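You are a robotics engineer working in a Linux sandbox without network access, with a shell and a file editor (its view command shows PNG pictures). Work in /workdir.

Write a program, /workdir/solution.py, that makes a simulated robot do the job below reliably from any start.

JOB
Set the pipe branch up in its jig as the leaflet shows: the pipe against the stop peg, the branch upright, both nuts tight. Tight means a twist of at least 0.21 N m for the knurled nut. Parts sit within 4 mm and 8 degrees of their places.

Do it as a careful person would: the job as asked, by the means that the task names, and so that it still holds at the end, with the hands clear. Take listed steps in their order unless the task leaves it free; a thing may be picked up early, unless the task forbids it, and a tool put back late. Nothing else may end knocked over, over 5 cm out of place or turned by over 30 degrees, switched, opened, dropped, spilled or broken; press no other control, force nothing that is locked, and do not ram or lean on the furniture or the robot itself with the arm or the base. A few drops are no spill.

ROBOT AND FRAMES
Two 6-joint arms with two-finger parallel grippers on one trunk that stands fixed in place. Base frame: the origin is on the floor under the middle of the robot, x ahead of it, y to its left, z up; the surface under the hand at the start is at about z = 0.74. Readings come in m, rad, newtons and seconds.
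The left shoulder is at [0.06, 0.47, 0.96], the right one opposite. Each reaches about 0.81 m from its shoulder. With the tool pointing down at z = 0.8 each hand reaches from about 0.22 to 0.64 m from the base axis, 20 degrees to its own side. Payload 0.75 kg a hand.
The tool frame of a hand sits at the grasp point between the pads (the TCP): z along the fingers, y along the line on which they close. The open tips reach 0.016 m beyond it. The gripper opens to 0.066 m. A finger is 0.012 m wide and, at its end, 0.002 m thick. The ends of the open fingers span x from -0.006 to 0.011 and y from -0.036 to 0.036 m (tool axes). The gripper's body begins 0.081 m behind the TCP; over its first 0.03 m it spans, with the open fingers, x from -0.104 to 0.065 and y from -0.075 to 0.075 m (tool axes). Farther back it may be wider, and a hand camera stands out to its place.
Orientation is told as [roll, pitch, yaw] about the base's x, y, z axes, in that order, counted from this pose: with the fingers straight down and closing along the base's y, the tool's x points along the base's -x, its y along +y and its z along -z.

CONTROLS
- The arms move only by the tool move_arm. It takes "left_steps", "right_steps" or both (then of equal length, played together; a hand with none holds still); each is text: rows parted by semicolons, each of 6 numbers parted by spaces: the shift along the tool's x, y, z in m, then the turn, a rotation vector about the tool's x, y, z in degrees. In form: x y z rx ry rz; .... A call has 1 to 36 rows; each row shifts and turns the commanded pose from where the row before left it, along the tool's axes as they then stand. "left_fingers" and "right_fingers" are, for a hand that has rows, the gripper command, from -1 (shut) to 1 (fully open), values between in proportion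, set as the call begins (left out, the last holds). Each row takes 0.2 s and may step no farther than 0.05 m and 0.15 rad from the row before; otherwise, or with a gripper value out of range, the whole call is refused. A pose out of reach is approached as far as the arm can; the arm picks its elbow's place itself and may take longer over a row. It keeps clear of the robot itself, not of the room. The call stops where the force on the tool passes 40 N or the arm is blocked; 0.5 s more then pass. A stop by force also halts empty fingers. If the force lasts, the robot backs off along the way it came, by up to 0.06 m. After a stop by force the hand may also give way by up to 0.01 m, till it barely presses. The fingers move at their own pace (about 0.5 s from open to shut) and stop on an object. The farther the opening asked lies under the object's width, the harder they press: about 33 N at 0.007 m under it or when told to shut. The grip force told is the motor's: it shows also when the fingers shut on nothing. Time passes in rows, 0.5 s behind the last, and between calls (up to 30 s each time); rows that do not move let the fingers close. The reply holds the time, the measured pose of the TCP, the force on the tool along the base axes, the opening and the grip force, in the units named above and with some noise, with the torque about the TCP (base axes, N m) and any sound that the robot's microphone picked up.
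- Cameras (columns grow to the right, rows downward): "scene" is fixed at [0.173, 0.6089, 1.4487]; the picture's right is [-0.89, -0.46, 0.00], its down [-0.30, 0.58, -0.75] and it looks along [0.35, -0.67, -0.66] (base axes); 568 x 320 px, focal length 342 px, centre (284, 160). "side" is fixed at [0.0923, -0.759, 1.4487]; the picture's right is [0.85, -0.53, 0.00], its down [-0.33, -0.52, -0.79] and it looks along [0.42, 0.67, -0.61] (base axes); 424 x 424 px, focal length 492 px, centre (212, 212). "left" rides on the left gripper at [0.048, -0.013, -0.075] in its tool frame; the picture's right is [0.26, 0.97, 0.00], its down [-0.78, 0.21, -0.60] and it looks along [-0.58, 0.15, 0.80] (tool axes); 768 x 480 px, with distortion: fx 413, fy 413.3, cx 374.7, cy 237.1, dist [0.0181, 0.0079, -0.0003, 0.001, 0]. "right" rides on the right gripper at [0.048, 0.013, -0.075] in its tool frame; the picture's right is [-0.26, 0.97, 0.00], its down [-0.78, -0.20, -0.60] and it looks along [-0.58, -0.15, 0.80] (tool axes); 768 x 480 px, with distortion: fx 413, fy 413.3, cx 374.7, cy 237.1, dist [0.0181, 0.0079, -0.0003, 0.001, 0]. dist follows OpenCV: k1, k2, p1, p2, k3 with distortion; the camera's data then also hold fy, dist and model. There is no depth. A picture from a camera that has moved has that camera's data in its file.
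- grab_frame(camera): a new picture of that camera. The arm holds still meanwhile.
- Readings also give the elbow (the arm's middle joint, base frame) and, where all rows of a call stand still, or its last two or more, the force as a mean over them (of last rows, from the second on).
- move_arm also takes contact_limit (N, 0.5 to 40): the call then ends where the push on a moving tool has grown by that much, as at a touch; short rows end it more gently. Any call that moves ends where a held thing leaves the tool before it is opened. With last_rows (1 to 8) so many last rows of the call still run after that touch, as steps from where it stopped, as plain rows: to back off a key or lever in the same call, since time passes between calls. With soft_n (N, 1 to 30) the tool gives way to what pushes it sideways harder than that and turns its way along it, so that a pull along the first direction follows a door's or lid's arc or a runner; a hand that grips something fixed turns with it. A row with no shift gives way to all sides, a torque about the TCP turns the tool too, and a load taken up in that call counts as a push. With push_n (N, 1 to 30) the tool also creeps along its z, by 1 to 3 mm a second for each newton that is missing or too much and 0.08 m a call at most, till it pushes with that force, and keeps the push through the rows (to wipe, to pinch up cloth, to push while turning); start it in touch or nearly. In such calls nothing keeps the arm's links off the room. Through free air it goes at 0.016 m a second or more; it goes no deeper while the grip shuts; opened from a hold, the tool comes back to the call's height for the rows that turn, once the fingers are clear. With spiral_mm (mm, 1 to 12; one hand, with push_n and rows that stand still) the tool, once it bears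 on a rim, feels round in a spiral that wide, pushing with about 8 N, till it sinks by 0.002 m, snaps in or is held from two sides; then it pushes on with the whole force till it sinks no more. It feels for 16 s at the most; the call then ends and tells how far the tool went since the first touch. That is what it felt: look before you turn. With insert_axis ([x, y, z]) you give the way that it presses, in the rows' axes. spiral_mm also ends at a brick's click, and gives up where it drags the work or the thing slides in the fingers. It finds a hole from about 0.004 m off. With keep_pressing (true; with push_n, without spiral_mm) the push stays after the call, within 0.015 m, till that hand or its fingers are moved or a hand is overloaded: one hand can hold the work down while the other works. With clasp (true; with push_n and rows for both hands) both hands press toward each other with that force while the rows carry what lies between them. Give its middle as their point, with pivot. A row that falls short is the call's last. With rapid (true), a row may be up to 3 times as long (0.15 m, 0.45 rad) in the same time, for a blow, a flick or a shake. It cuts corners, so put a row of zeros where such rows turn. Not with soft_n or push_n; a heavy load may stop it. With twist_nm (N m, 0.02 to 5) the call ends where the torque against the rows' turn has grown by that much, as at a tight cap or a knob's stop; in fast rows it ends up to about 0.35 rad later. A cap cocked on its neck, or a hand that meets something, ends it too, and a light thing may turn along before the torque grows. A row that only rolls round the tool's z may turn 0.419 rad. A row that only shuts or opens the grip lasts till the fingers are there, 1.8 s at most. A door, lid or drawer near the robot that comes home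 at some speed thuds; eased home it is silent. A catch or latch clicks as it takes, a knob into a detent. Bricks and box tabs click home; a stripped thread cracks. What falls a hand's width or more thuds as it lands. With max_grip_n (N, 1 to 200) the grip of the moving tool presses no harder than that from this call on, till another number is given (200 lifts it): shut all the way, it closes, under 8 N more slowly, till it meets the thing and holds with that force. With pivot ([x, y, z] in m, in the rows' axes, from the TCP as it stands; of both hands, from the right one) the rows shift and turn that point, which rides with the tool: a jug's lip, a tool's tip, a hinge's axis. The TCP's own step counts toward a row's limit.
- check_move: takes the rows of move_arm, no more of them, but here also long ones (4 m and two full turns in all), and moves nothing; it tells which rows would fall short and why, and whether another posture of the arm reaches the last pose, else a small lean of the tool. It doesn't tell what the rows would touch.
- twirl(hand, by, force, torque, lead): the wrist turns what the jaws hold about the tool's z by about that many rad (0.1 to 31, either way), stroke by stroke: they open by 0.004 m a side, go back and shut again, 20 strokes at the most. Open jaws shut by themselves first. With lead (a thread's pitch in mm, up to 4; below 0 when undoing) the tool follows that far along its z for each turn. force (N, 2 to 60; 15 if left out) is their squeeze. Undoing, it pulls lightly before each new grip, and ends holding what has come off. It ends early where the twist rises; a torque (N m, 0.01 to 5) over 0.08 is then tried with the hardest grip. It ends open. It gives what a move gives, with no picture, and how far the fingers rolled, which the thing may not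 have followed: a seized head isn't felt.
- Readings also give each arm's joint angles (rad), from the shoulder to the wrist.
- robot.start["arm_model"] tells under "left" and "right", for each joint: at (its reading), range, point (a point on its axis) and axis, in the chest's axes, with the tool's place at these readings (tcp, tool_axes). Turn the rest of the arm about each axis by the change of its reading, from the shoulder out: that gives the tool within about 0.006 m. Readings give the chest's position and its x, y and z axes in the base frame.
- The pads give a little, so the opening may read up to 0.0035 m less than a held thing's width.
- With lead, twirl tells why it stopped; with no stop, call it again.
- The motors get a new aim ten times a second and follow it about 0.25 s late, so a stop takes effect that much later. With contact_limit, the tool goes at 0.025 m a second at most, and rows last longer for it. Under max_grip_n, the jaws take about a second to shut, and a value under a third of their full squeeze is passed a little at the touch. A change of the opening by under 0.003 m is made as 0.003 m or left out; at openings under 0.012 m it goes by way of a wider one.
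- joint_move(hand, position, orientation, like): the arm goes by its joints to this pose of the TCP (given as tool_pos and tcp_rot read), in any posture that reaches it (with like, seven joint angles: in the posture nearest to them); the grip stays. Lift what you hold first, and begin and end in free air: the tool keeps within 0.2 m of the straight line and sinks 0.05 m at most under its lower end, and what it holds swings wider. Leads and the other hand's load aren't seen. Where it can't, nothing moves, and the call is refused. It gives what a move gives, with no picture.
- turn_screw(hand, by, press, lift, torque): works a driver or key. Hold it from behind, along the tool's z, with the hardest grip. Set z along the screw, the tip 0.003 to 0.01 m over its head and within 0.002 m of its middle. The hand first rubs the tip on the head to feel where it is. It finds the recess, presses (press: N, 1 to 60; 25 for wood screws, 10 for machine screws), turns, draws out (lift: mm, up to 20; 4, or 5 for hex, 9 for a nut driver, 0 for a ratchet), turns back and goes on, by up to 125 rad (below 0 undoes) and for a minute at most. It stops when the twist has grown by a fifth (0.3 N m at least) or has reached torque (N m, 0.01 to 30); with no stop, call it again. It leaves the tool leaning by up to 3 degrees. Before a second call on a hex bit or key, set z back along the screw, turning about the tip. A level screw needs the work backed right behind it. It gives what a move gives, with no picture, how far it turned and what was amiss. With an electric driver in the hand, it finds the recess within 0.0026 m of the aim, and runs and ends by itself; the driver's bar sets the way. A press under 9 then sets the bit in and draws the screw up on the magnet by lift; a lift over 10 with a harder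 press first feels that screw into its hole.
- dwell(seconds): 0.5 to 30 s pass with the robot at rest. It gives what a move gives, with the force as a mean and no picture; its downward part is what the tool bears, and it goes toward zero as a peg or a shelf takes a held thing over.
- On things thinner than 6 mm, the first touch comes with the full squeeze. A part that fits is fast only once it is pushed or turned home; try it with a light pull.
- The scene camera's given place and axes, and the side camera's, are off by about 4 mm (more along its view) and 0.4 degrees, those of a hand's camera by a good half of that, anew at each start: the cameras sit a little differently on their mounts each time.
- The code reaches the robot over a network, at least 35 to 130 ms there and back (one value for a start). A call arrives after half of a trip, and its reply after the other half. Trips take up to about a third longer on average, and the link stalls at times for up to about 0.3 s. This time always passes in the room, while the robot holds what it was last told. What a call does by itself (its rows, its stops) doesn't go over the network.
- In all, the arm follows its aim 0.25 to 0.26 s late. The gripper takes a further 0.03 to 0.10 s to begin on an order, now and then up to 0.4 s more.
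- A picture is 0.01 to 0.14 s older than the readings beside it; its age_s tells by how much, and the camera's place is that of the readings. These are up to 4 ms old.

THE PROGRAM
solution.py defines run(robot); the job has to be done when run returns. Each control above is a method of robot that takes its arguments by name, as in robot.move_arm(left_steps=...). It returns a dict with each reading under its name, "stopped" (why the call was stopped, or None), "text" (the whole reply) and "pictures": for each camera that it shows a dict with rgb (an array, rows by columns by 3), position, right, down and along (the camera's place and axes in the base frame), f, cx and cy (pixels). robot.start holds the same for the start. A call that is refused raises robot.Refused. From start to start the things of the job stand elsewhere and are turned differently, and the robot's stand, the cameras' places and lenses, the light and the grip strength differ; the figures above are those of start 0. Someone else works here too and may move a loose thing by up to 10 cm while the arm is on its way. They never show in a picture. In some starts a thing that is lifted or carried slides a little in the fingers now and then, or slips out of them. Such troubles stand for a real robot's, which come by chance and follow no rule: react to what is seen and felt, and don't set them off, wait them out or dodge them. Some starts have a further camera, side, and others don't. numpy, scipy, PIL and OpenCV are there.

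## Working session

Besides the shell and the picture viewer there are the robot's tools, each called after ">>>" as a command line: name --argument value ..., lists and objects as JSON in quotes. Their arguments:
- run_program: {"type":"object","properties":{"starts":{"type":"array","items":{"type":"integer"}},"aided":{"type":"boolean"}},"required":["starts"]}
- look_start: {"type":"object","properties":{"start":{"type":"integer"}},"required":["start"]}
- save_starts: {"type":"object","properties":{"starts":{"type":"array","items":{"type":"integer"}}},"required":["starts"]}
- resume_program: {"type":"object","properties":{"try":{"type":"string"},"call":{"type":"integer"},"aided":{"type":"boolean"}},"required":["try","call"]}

Start 0 reads:
time: 0.0
left_tool_pos: [0.2791, 0.0786, 1.0773]
left_tcp_rot: [0.012, 0.005, 0.0]
left_force: [-0.8, 0.4, 0.8]
left_moment: [-0.02, 0.0, 0.0]
left_gripper_width: 0.066
left_finger_force: 0.1
left_joint angles: [1.059, 0.34, 0.0, 1.051, 0.0, 1.765, 1.059]
left_elbow: [0.1359, 0.3342, 1.2229]
right_tool_pos: [0.2812, -0.2149, 1.1243]
right_tcp_rot: [-0.005, 0.002, 0.002]
right_force: [0.7, -0.4, -0.5]
right_moment: [0.0, -0.01, 0.0]
right_gripper_width: 0.066
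right_finger_force: 0.1
right_joint angles: [0.857, -0.047, 0.0, 1.412, -0.002, 1.784, 0.853]
right_elbow: [0.09, -0.4358, 1.2619]
chest position: [0.0, -0.0, 0.9599]
chest axes: [[1.0, 0.0004, 0.0], [-0.0004, 1.0, 0.0], [0.0, 0.0, 1.0]]
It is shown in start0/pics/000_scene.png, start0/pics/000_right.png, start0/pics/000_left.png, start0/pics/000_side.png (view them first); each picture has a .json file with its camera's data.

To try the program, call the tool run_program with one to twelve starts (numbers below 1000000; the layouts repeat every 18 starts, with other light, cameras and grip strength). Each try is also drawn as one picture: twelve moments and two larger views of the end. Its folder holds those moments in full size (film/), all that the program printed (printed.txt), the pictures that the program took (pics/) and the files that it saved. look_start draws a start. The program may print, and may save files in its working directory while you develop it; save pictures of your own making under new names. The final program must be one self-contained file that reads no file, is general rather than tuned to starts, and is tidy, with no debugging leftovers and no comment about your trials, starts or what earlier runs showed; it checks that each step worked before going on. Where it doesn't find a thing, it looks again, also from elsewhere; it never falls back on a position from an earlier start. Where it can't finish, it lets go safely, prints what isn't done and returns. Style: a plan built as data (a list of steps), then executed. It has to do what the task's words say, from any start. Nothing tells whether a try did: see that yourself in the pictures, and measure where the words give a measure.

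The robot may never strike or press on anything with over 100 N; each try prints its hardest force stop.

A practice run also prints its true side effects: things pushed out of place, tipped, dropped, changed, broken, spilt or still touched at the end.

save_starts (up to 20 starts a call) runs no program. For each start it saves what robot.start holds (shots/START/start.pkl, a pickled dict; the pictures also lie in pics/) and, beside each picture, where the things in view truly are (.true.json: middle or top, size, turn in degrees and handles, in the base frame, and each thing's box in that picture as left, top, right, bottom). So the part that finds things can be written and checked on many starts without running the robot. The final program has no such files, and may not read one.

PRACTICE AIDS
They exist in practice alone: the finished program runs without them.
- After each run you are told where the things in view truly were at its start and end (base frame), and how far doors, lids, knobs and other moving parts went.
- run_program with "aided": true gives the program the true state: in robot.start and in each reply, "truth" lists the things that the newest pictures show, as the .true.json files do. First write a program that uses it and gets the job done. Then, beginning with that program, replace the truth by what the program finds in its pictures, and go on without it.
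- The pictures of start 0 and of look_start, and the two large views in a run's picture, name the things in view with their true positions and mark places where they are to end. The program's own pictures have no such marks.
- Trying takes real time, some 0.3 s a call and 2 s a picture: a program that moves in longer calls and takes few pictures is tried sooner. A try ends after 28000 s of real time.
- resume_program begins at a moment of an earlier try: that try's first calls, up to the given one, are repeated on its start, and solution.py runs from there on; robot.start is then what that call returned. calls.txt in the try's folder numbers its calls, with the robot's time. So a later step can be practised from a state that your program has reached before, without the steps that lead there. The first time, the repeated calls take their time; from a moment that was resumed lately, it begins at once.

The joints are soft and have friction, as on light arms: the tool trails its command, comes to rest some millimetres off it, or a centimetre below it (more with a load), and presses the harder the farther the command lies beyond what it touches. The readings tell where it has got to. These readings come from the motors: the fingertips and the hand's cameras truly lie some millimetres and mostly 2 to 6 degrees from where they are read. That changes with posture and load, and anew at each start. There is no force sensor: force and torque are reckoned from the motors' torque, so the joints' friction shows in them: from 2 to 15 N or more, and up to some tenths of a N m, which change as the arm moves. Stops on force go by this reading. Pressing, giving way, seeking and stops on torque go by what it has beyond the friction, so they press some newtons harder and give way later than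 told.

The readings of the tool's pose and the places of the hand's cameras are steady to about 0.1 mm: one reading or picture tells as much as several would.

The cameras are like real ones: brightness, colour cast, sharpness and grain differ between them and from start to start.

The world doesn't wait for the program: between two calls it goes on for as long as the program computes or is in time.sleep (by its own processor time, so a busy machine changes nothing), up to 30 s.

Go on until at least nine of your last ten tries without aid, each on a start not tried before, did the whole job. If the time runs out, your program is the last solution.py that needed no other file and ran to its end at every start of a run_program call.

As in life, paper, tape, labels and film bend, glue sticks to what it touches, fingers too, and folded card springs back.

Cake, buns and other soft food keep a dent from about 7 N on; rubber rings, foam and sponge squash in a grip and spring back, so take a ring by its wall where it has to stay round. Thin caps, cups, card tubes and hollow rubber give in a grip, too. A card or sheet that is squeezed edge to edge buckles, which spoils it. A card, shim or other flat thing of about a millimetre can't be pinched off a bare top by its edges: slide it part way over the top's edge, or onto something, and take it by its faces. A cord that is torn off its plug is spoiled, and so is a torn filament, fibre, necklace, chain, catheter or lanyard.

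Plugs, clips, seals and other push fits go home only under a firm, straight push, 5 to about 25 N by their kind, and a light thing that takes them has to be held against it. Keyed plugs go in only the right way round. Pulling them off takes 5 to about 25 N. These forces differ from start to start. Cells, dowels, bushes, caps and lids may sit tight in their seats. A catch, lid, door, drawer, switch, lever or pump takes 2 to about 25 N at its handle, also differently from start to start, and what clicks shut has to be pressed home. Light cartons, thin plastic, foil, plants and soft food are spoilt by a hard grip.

```bash
cd /workdir; ls -laR . | head -60; nproc; free -g; python3 -c "import cv2, scipy, numpy; print(cv2.__version__, scipy.__version__, numpy.__version__)"
```

```text
.:
total 16
drwxr-xr-x  4 agent agent 4096 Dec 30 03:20 .
drwxr-xr-x 22 root  root  4096 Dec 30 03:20 ..
drwxr-xr-x  2 agent agent 4096 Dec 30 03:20 pics
drwxr-xr-x  3 agent agent 4096 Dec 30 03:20 start0

./pics:
total 8
drwxr-xr-x 2 agent agent 4096 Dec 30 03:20 .
drwxr-xr-x 4 agent agent 4096 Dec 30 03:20 ..

./start0:
total 12
drwxr-xr-x 3 agent agent 4096 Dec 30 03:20 .
drwxr-xr-x 4 agent agent 4096 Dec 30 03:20 ..
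drwxr-xr-x 2 agent agent 4096 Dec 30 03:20 pics

./start0/pics:
total 1436
drwxr-xr-x 2 agent agent   4096 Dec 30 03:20 .
drwxr-xr-x 3 agent agent   4096 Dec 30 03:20 ..
-rw-r--r-- 1 agent agent    274 Jan  1  1970 000_left.json
-rw-r--r-- 1 agent agent 418938 Jan  1  1970 000_left.png
-rw-r--r-- 1 agent agent    277 Jan  1  1970 000_right.json
-rw-r--r-- 1 agent agent 434870 Jan  1  1970 000_right.png
-rw-r--r-- 1 agent agent    198 Jan  1  1970 000_scene.json
-rw-r--r-- 1 agent agent 284520 Jan  1  1970 000_scene.png
-rw-r--r-- 1 agent agent    197 Jan  1  1970 000_side.json
-rw-r--r-- 1 agent agent 295803 Jan  1  1970 000_side.png
2
               total        used        free      shared  buff/cache   available
Mem:               3           0           3           0           0           3
Swap:              0           0           0
4.12.0 1.16.1 2.3.5
```

View /workdir/start0/pics/000_scene.png

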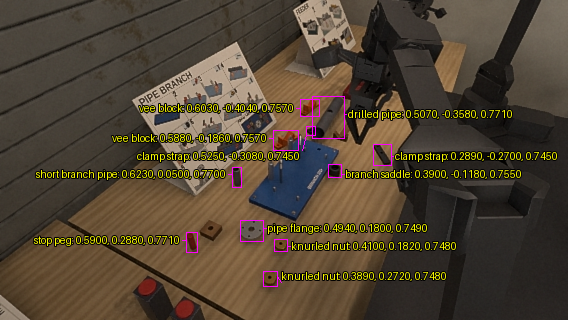

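View /workdir/start0/pics/000_right.png

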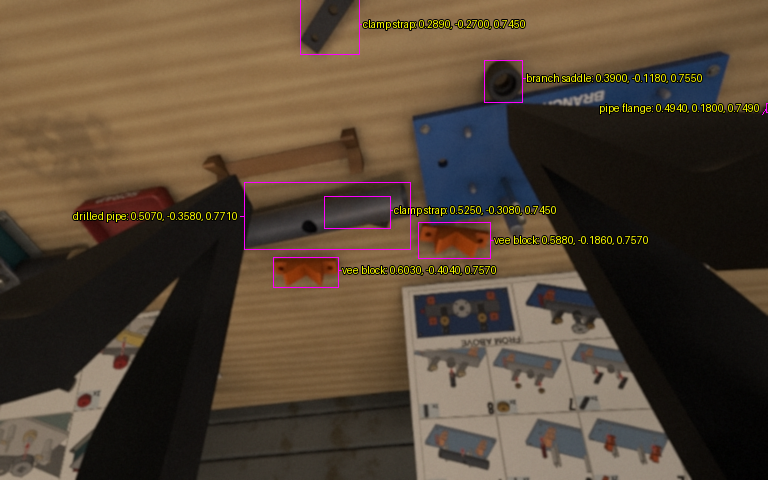

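View /workdir/start0/pics/000_left.png

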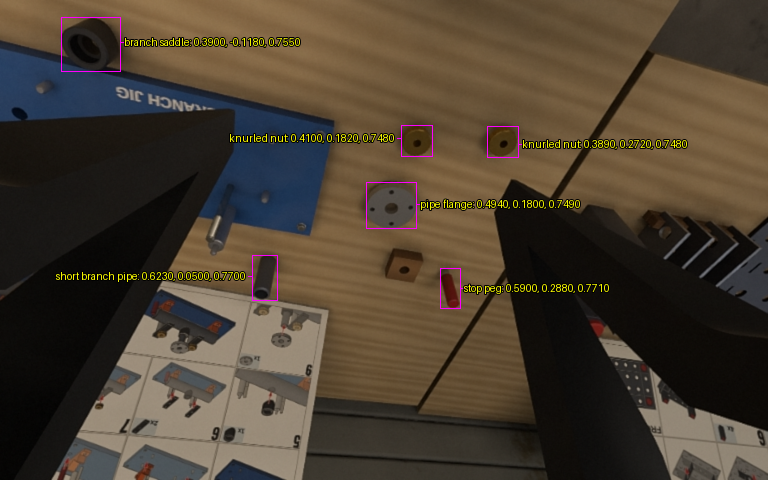

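View /workdir/start0/pics/000_side.png

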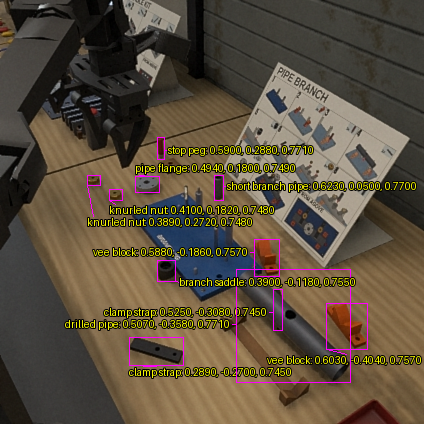

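>>> save_starts --starts '[0,1,2,3,4,5,6,7,8,9,10,11,12,13,14,15,16,17]'

```text
shots/0: start.pkl, pics/000_scene.true.json, pics/000_right.true.json, pics/000_left.true.json, pics/000_side.true.json
shots/1: start.pkl, pics/000_scene.true.json, pics/000_right.true.json, pics/000_left.true.json, pics/000_side.true.json
shots/2: start.pkl, pics/000_scene.true.json, pics/000_right.true.json, pics/000_left.true.json, pics/000_side.true.json
shots/3: start.pkl, pics/000_scene.true.json, pics/000_right.true.json, pics/000_left.true.json, pics/000_side.true.json
shots/4: start.pkl, pics/000_scene.true.json, pics/000_right.true.json, pics/000_left.true.json, pics/000_side.true.json
shots/5: start.pkl, pics/000_scene.true.json, pics/000_right.true.json, pics/000_left.true.json, pics/000_side.true.json
shots/6: start.pkl, pics/000_scene.true.json, pics/000_right.true.json, pics/000_left.true.json, pics/000_side.true.json
shots/7: start.pkl, pics/000_scene.true.json, pics/000_right.true.json, pics/000_left.true.json, pics/000_side.true.json
shots/8: start.pkl, pics/000_scene.true.json, pics/000_right.true.json, pics/000_left.true.json, pics/000_side.true.json
shots/9: start.pkl, pics/000_scene.true.json, pics/000_right.true.json, pics/000_left.true.json, pics/000_side.true.json
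shots/10: start.pkl, pics/000_scene.true.json, pics/000_right.true.json, pics/000_left.true.json, pics/000_side.true.json
shots/11: start.pkl, pics/000_scene.true.json, pics/000_right.true.json, pics/000_left.true.json, pics/000_side.true.json
shots/12: start.pkl, pics/000_scene.true.json, pics/000_right.true.json, pics/000_left.true.json, pics/000_side.true.json
shots/13: start.pkl, pics/000_scene.true.json, pics/000_right.true.json, pics/000_left.true.json, pics/000_side.true.json
shots/14: start.pkl, pics/000_scene.true.json, pics/000_right.true.json, pics/000_left.true.json, pics/000_side.true.json
shots/15: start.pkl, pics/000_scene.true.json, pics/000_right.true.json, pics/000_left.true.json, pics/000_side.true.json
shots/16: start.pkl, pics/000_scene.true.json, pics/000_right.true.json, pics/000_left.true.json, pics/000_side.true.json
shots/17: start.pkl, pics/000_scene.true.json, pics/000_right.true.json, pics/000_left.true.json, pics/000_side.true.json
```

```bash
cd /workdir; cat start0/pics/*.json; pip list 2>/dev/null
```

```text
{"position": [0.2312, 0.0654, 1.1535], "right": [-0.2547, 0.9669, 0.0136], "down": [0.7798, 0.197, 0.5941], "along": [0.5719, 0.1619, -0.8042], "f": 413.0, "cx": 374.7, "cy": 237.1, "fy": 413.3, "dist": [0.0181, 0.0079, -0.0003, 0.001, 0], "model": "radial", "age_s": 0.045}{"position": [0.2347, -0.2025, 1.199], "right": [0.2545, 0.9671, -0.0051], "down": [0.7781, -0.2016, 0.5949], "along": [0.5743, -0.1553, -0.8037], "f": 413.0, "cx": 374.7, "cy": 237.1, "fy": 413.3, "dist": [0.0181, 0.0079, -0.0003, 0.001, 0], "model": "radial", "age_s": 0.047}{"position": [0.173, 0.6089, 1.4487], "right": [-0.8854, -0.4647, 0.0], "down": [-0.3048, 0.5808, -0.7548], "along": [0.3508, -0.6684, -0.6559], "f": 342.0, "cx": 284.0, "cy": 160.0, "age_s":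 0.024}{"position": [0.0923, -0.759, 1.4487], "right": [0.8454, -0.5342, 0.0], "down": [-0.3272, -0.5179, -0.7904], "along": [0.4222, 0.6682, -0.6126], "f": 491.8, "cx": 212.0, "cy": 212.0, "age_s": 0.05}
```

```bash
cd /workdir; ls shots/0 shots/0/pics; cat shots/0/pics/000_scene.true.json; echo; python3 - <<'E'
import pickle
s=pickle.load(open('shots/0/start.pkl','rb'))
for k,v in s.items():
    if k=='pictures':
        for c,p in v.items(): print(c,{a:(b if a!='rgb' else b.shape) for a,b in p.items()})
    else: print(k,repr(v))
E
python3 -m pip list 2>/dev/null; python3 --version; which gcc g++ cc clang; python3 -c "import torch" ; python3 -c "import sklearn"; python3 -c "import matplotlib"; python3 -c "import numba"
```

```text
shots/0:
pics
start.pkl

shots/0/pics:
000_left.json
000_left.png
000_left.true.json
000_right.json
000_right.png
000_right.true.json
000_scene.json
000_scene.png
000_scene.true.json
000_side.json
000_side.png
000_side.true.json
{"time_s": 0.0, "things": [{"name": "vee block", "centre": [0.588, -0.186, 0.757], "size": [0.024, 0.092, 0.034], "yaw": 160.0, "tilt": 0, "foot_top_z": [0.74, 0.774], "box": [273, 130, 298, 150]}, {"name": "clamp strap", "centre": [0.525, -0.308, 0.745], "size": [0.022, 0.091, 0.01], "yaw": -27.0, "tilt": 0, "foot_top_z": [0.74, 0.75], "box": [306, 126, 315, 135]}, {"name": "vee block", "centre": [0.603, -0.404, 0.757], "size": [0.024, 0.092, 0.034], "yaw": 170.0, "tilt": 0, "foot_top_z": [0.74, 0.774], "box": [300, 99, 319, 116]}, {"name": "clamp strap", "centre": [0.289, -0.27, 0.745], "size": [0.022, 0.091, 0.01], "yaw": -141.0, "tilt": 0, "foot_top_z": [0.74, 0.75], "box": [373, 144, 391, 165]}, {"name": "drilled pipe", "centre": [0.507, -0.358, 0.771], "size": [0.24, 0.042, 0.042], "yaw": -85.0, "tilt": 5, "foot_top_z":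 [0.739, 0.802], "box": [312, 96, 344, 138]}, {"name": "stop peg", "centre": [0.59, 0.288, 0.771], "size": [0.016, 0.016, 0.062], "yaw": -12.0, "tilt": 0, "foot_top_z": [0.74, 0.802], "box": [186, 232, 197, 252]}, {"name": "branch saddle", "centre": [0.39, -0.118, 0.755], "size": [0.034, 0.034, 0.03], "yaw": -84.0, "tilt": 0, "foot_top_z": [0.74, 0.77], "box": [328, 164, 341, 177]}, {"name": "short branch pipe", "centre": [0.623, 0.05, 0.77], "size": [0.021, 0.021, 0.06], "yaw": -110.0, "tilt": 0, "foot_top_z": [0.74, 0.8], "box": [232, 167, 241, 187]}, {"name": "pipe flange", "centre": [0.494, 0.18, 0.749], "size": [0.058, 0.058, 0.018], "yaw": -118.0, "tilt": 0, "foot_top_z": [0.74, 0.758], "box": [240, 220, 263, 241]}, {"name": "knurled nut", "centre": [0.41, 0.182, 0.748], "size": [0.03, 0.03, 0.016], "yaw": -35.0, "tilt": 0, "foot_top_z": [0.74, 0.756], "box": [274, 239, 287, 251]}, {"name": "knurled nut", "centre": [0.389, 0.272, 0.748], "size": [0.03, 0.03, 0.016], "yaw": 98.0, "tilt": 0, "foot_top_z": [0.74, 0.756], "box": [263, 271, 277, 286]}]}
stopped None
text 'time: 0.0\nleft_tool_pos: [0.2791, 0.0786, 1.0773]\nleft_tcp_rot: [0.012, 0.005, 0.0]\nleft_force: [-0.8, 0.4, 0.8]\nleft_moment: [-0.02, 0.0, 0.0]\nleft_gripper_width: 0.066\nleft_finger_force: 0.1\nleft_joint angles: [1.059, 0.34, 0.0, 1.051, 0.0, 1.765, 1.059]\nleft_elbow: [0.1359, 0.3342, 1.2229]\nright_tool_pos: [0.2812, -0.2149, 1.1243]\nright_tcp_rot: [-0.005, 0.002, 0.002]\nright_force: [0.7, -0.4, -0.5]\nright_moment: [0.0, -0.01, 0.0]\nright_gripper_width: 0.066\nright_finger_force: 0.1\nright_joint angles: [0.857, -0.047, 0.0, 1.412, -0.002, 1.784, 0.853]\nright_elbow: [0.09, -0.4358, 1.2619]\nchest position: [0.0, -0.0, 0.9599]\nchest axes: [[1.0, 0.0004, 0.0], [-0.0004, 1.0, 0.0], [0.0, 0.0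, 1.0]]'
time 0.0
left_tool_pos [0.2791, 0.0786, 1.0773]
left_tcp_rot [0.012, 0.005, 0.0]
left_force [-0.8, 0.4, 0.8]
left_moment [-0.02, 0.0, 0.0]
left_gripper_width 0.066
left_finger_force 0.1
left_joint angles [1.059, 0.34, 0.0, 1.051, 0.0, 1.765, 1.059]
left_elbow [0.1359, 0.3342, 1.2229]
right_tool_pos [0.2812, -0.2149, 1.1243]
right_tcp_rot [-0.005, 0.002, 0.002]
right_force [0.7, -0.4, -0.5]
right_moment [0.0, -0.01, 0.0]
right_gripper_width 0.066
right_finger_force 0.1
right_joint angles [0.857, -0.047, 0.0, 1.412, -0.002, 1.784, 0.853]
right_elbow [0.09, -0.4358, 1.2619]
chest position [0.0, -0.0, 0.9599]
chest axes [[1.0, 0.0004, 0.0], [-0.0004, 1.0, 0.0], [0.0, 0.0, 1.0]]
scene {'position': array([0.173 , 0.6089, 1.4487]), 'right': array([-0.8854, -0.4647,  0.    ]), 'down': array([-0.3048,  0.5808, -0.7548]), 'along': array([ 0.3508, -0.6684, -0.6559]), 'f': 342.0, 'cx': 284.0, 'cy': 160.0, 'age_s': 0.024, 'rgb': (320, 568, 3)}
right {'position': array([ 0.2347, -0.2025,  1.199 ]), 'right': array([ 0.2545,  0.9671, -0.0051]), 'down': array([ 0.7781, -0.2016,  0.5949]), 'along': array([ 0.5743, -0.1553, -0.8037]), 'f': 413.0, 'cx': 374.7, 'cy': 237.1, 'fy': 413.3, 'dist': array([ 0.0181,  0.0079, -0.0003,  0.001 ,  0.    ]), 'model': 'radial', 'age_s': 0.047, 'rgb': (480, 768, 3)}
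left {'position': array([0.2312, 0.0654, 1.1535]), 'right': array([-0.2547,  0.9669,  0.0136]), 'down': array([0.7798, 0.197 , 0.5941]), 'along': array([ 0.5719,  0.1619, -0.8042]), 'f': 413.0, 'cx': 374.7, 'cy': 237.1, 'fy': 413.3, 'dist': array([ 0.0181,  0.0079, -0.0003,  0.001 ,  0.    ]), 'model': 'radial', 'age_s': 0.045, 'rgb': (480, 768, 3)}
side {'position': array([ 0.0923, -0.759 ,  1.4487]), 'right': array([ 0.8454, -0.5342,  0.    ]), 'down': array([-0.3272, -0.5179, -0.7904]), 'along': array([ 0.4222,  0.6682, -0.6126]), 'f': 491.8, 'cx': 212.0, 'cy': 212.0, 'age_s': 0.05, 'rgb': (424, 424, 3)}
arm_model {'left': {'at': [1.06029, 0.33964, 0.0, 1.05016, 0.00017, 1.76488, 1.05872], 'range': [[-3.05433, 3.05433], [-1.81514, 1.22173], [0.0, 0.0], [0.03491, 3.10669], [-3.05433, 3.05433], [-1.8326, 2.19911], [-3.05433, 3.05433]], 'point': [[0.06, 0.47, -0.0481], [0.06, 0.47, 0.0], [0.06, 0.47, 0.0], [0.1363, 0.3338, 0.263], [0.2324, 0.1622, 0.299], [0.2805, 0.0763, 0.317], [0.2798, 0.0775, 0.2123]], 'axis': [[0.0, 0.0, -1.0], [0.8725, 0.4886, 0.0], [0.0, 0.0, 0.0], [0.8725, 0.4886, 0.0], [-0.4806, 0.8582, -0.18], [0.8725, 0.4886, -0.0002], [0.0066, -0.0114, 0.9999]], 'slides': [False, False, False, False, False, False, False], 'tcp': [0.2792, 0.0786, 0.1173], 'tool_axes': [[-1.0, 0.0008, 0.0059], [0.0008, 0.9999, 0.0114], [-0.0059, 0.0114, -0.9999]]}, 'right': {'at': [0.85678, -0.04765, 0.0, 1.4118, -0.00122, 1.7839, 0.85364], 'range': [[-3.05433, 3.05433], [-1.81514, 1.22173], [0.0, 0.0], [0.03491, 3.10669], [-3.05433, 3.05433], [-1.8326, 2.19911], [-3.05433, 3.05433]], 'point': [[0.06, -0.47, -0.048], [0.06, -0.47, 0.0], [0.06, -0.47, 0.0], [0.0896, -0.4358, 0.3025], [0.2178, -0.2879, 0.3435], [0.2819, -0.2139, 0.3641], [0.2815, -0.2145, 0.2593]], 'axis': [[0.0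, 0.0, 1.0], [-0.7557, 0.6549, 0.0], [0.0, 0.0, 0.0], [-0.7557, 0.6549, 0.0], [0.6409, 0.7396, 0.2052], [-0.7556, 0.6551, -0.0012], [-0.0033, -0.0055, -1.0]], 'slides': [False, False, False, False, False, False, False], 'tcp': [0.2813, -0.215, 0.1643], 'tool_axes': [[-1.0, -0.0021, 0.0025], [-0.0021, 1.0, -0.0055], [-0.0025, -0.0055, -1.0]]}}
Python 3.13.15which: no gcc in (/usr/local/sbin:/usr/local/bin:/usr/sbin:/usr/bin:/sbin:/bin)
which: no g++ in (/usr/local/sbin:/usr/local/bin:/usr/sbin:/usr/bin:/sbin:/bin)
which: no cc in (/usr/local/sbin:/usr/local/bin:/usr/sbin:/usr/bin:/sbin:/bin)
which: no clang in (/usr/local/sbin:/usr/local/bin:/usr/sbin:/usr/bin:/sbin:/bin)
Traceback (most recent call last):
  File "<string>", line 1, in <module>
    import torch
ModuleNotFoundError: No module named 'torch'
Traceback (most recent call last):
  File "<string>", line 1, in <module>
    import sklearn
ModuleNotFoundError: No module named 'sklearn'
Traceback (most recent call last):
  File "<string>", line 1, in <module>
    import matplotlib
ModuleNotFoundError: No module named 'matplotlib'
Traceback (most recent call last):
  File "<string>", line 1, in <module>
    import numba
ModuleNotFoundError: No module named 'numba'
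```

```bash
cd /workdir; mkdir -p v; python3 - <<'E'
import cv2,numpy as np
for cam in ['scene','side']:
  for g in range(2):
    ims=[cv2.imread(f'shots/{i}/pics/000_{cam}.png') for i in range(9*g,9*g+9)]
    ims=[cv2.resize(im,(568,320) if cam=='scene' else (424,424)) for im in ims]
    cv2.imwrite(f'v/{cam}{g}.png',np.vstack([np.hstack(ims[3*r:3*r+3]) for r in range(3)]))
im=cv2.imread('shots/0/pics/000_side.png')
cv2.imwrite('v/a.png',cv2.resize(im[40:280,210:424],None,fx=4,fy=4,interpolation=cv2.INTER_CUBIC))
E
```

```text
(no output)
```

View /workdir/v/scene0.png

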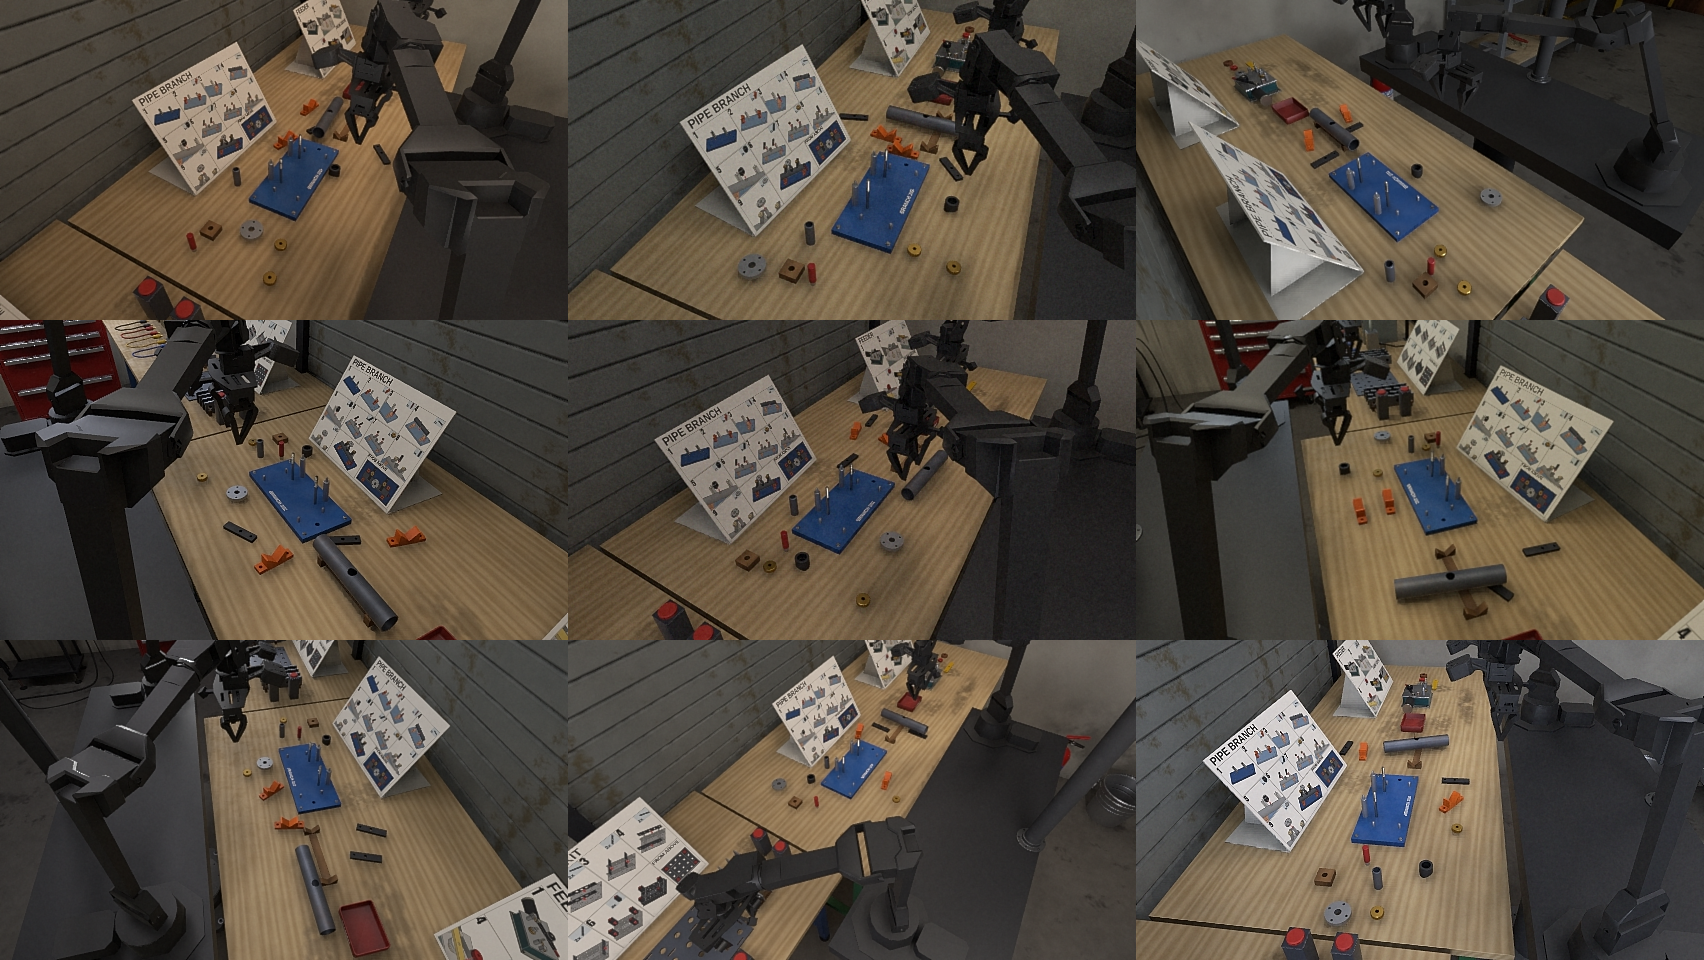

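View /workdir/v/side0.png

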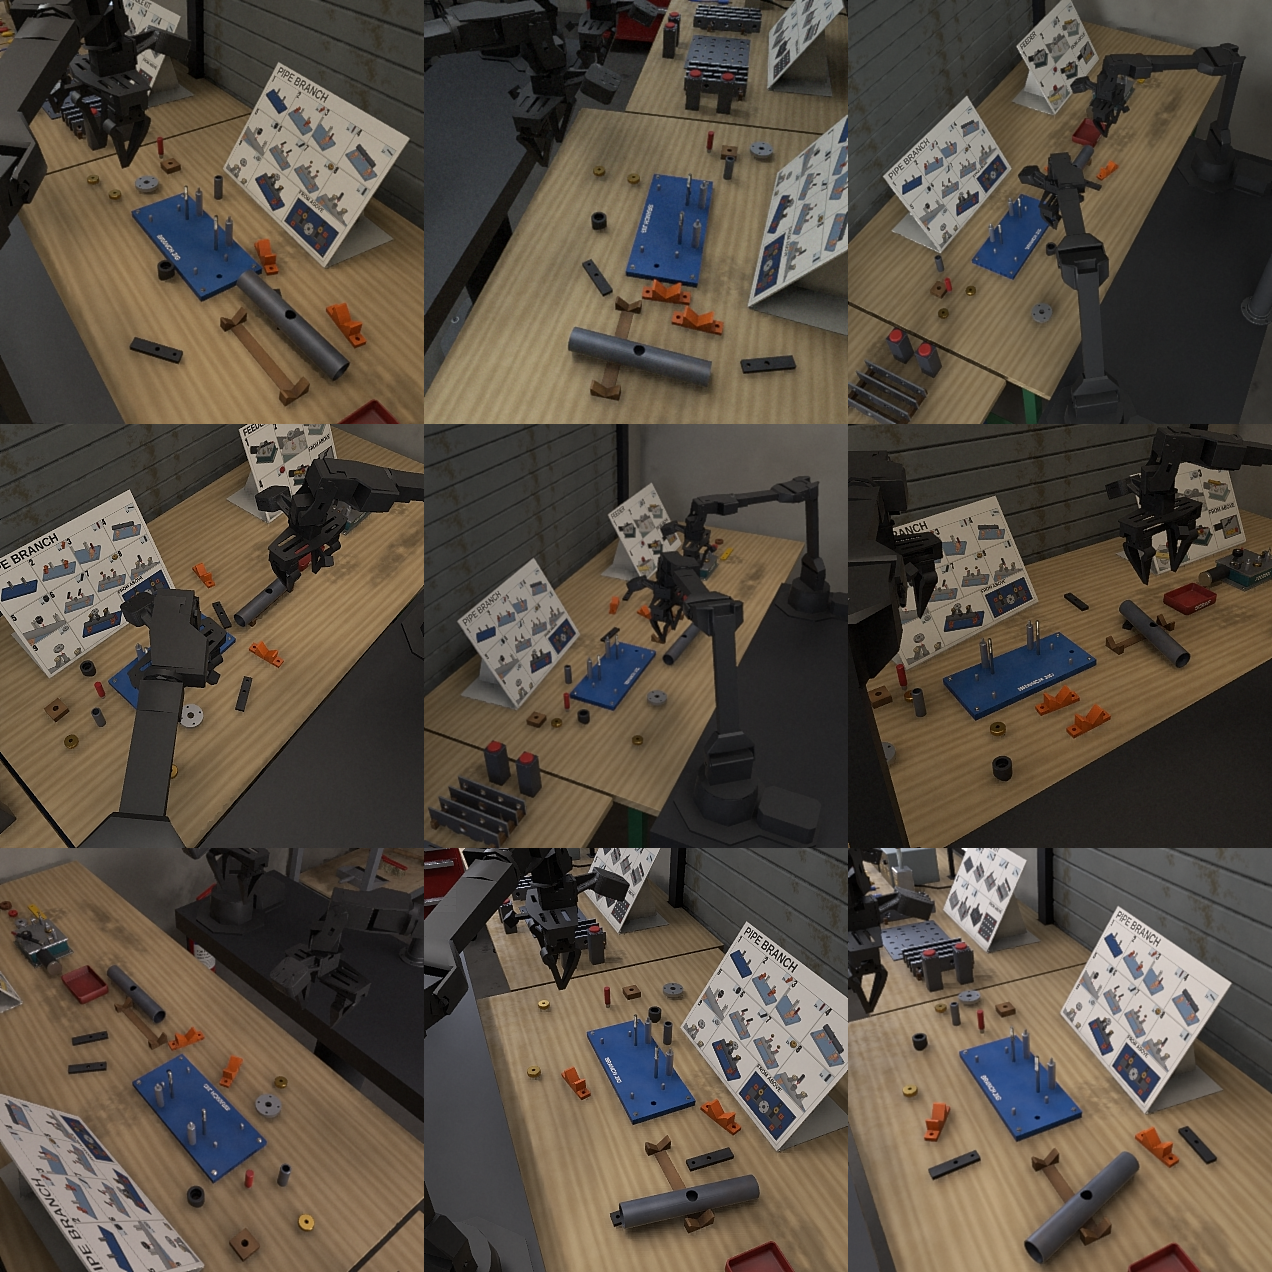

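>>> look_start --start 1

```text
time: 0.0
left_tool_pos: [0.3479, 0.0704, 1.0374]
left_tcp_rot: [0.012, 0.007, -0.002]
left_force: [0.4, 0.3, -1.0]
left_moment: [0.0, -0.02, -0.03]
left_gripper_width: 0.066
left_finger_force: 0.1
left_joint angles: [0.948, 0.511, 0.0, 0.911, 0.0, 1.735, 0.944]
left_elbow: [0.1761, 0.3091, 1.1929]
right_tool_pos: [0.3517, -0.227, 1.0505]
right_tcp_rot: [-0.008, 0.009, 0.0]
right_force: [-0.7, 0.1, -1.4]
right_moment: [0.04, -0.01, -0.01]
right_gripper_width: 0.066
right_finger_force: 0.1
right_joint angles: [0.695, 0.077, 0.0, 1.51, 0.0, 1.569, 0.693]
right_elbow: [0.123, -0.4167, 1.255]
chest position: [-0.0001, 0.0001, 0.9602]
chest axes: [[1.0, 0.0, 0.0], [0.0, 1.0, 0.0], [0.0, 0.0, 1.0]]
pictures: runs/002_start1/pics/000_scene.png, runs/002_start1/pics/000_right.png, runs/002_start1/pics/000_left.png, runs/002_start1/pics/000_side.png
```

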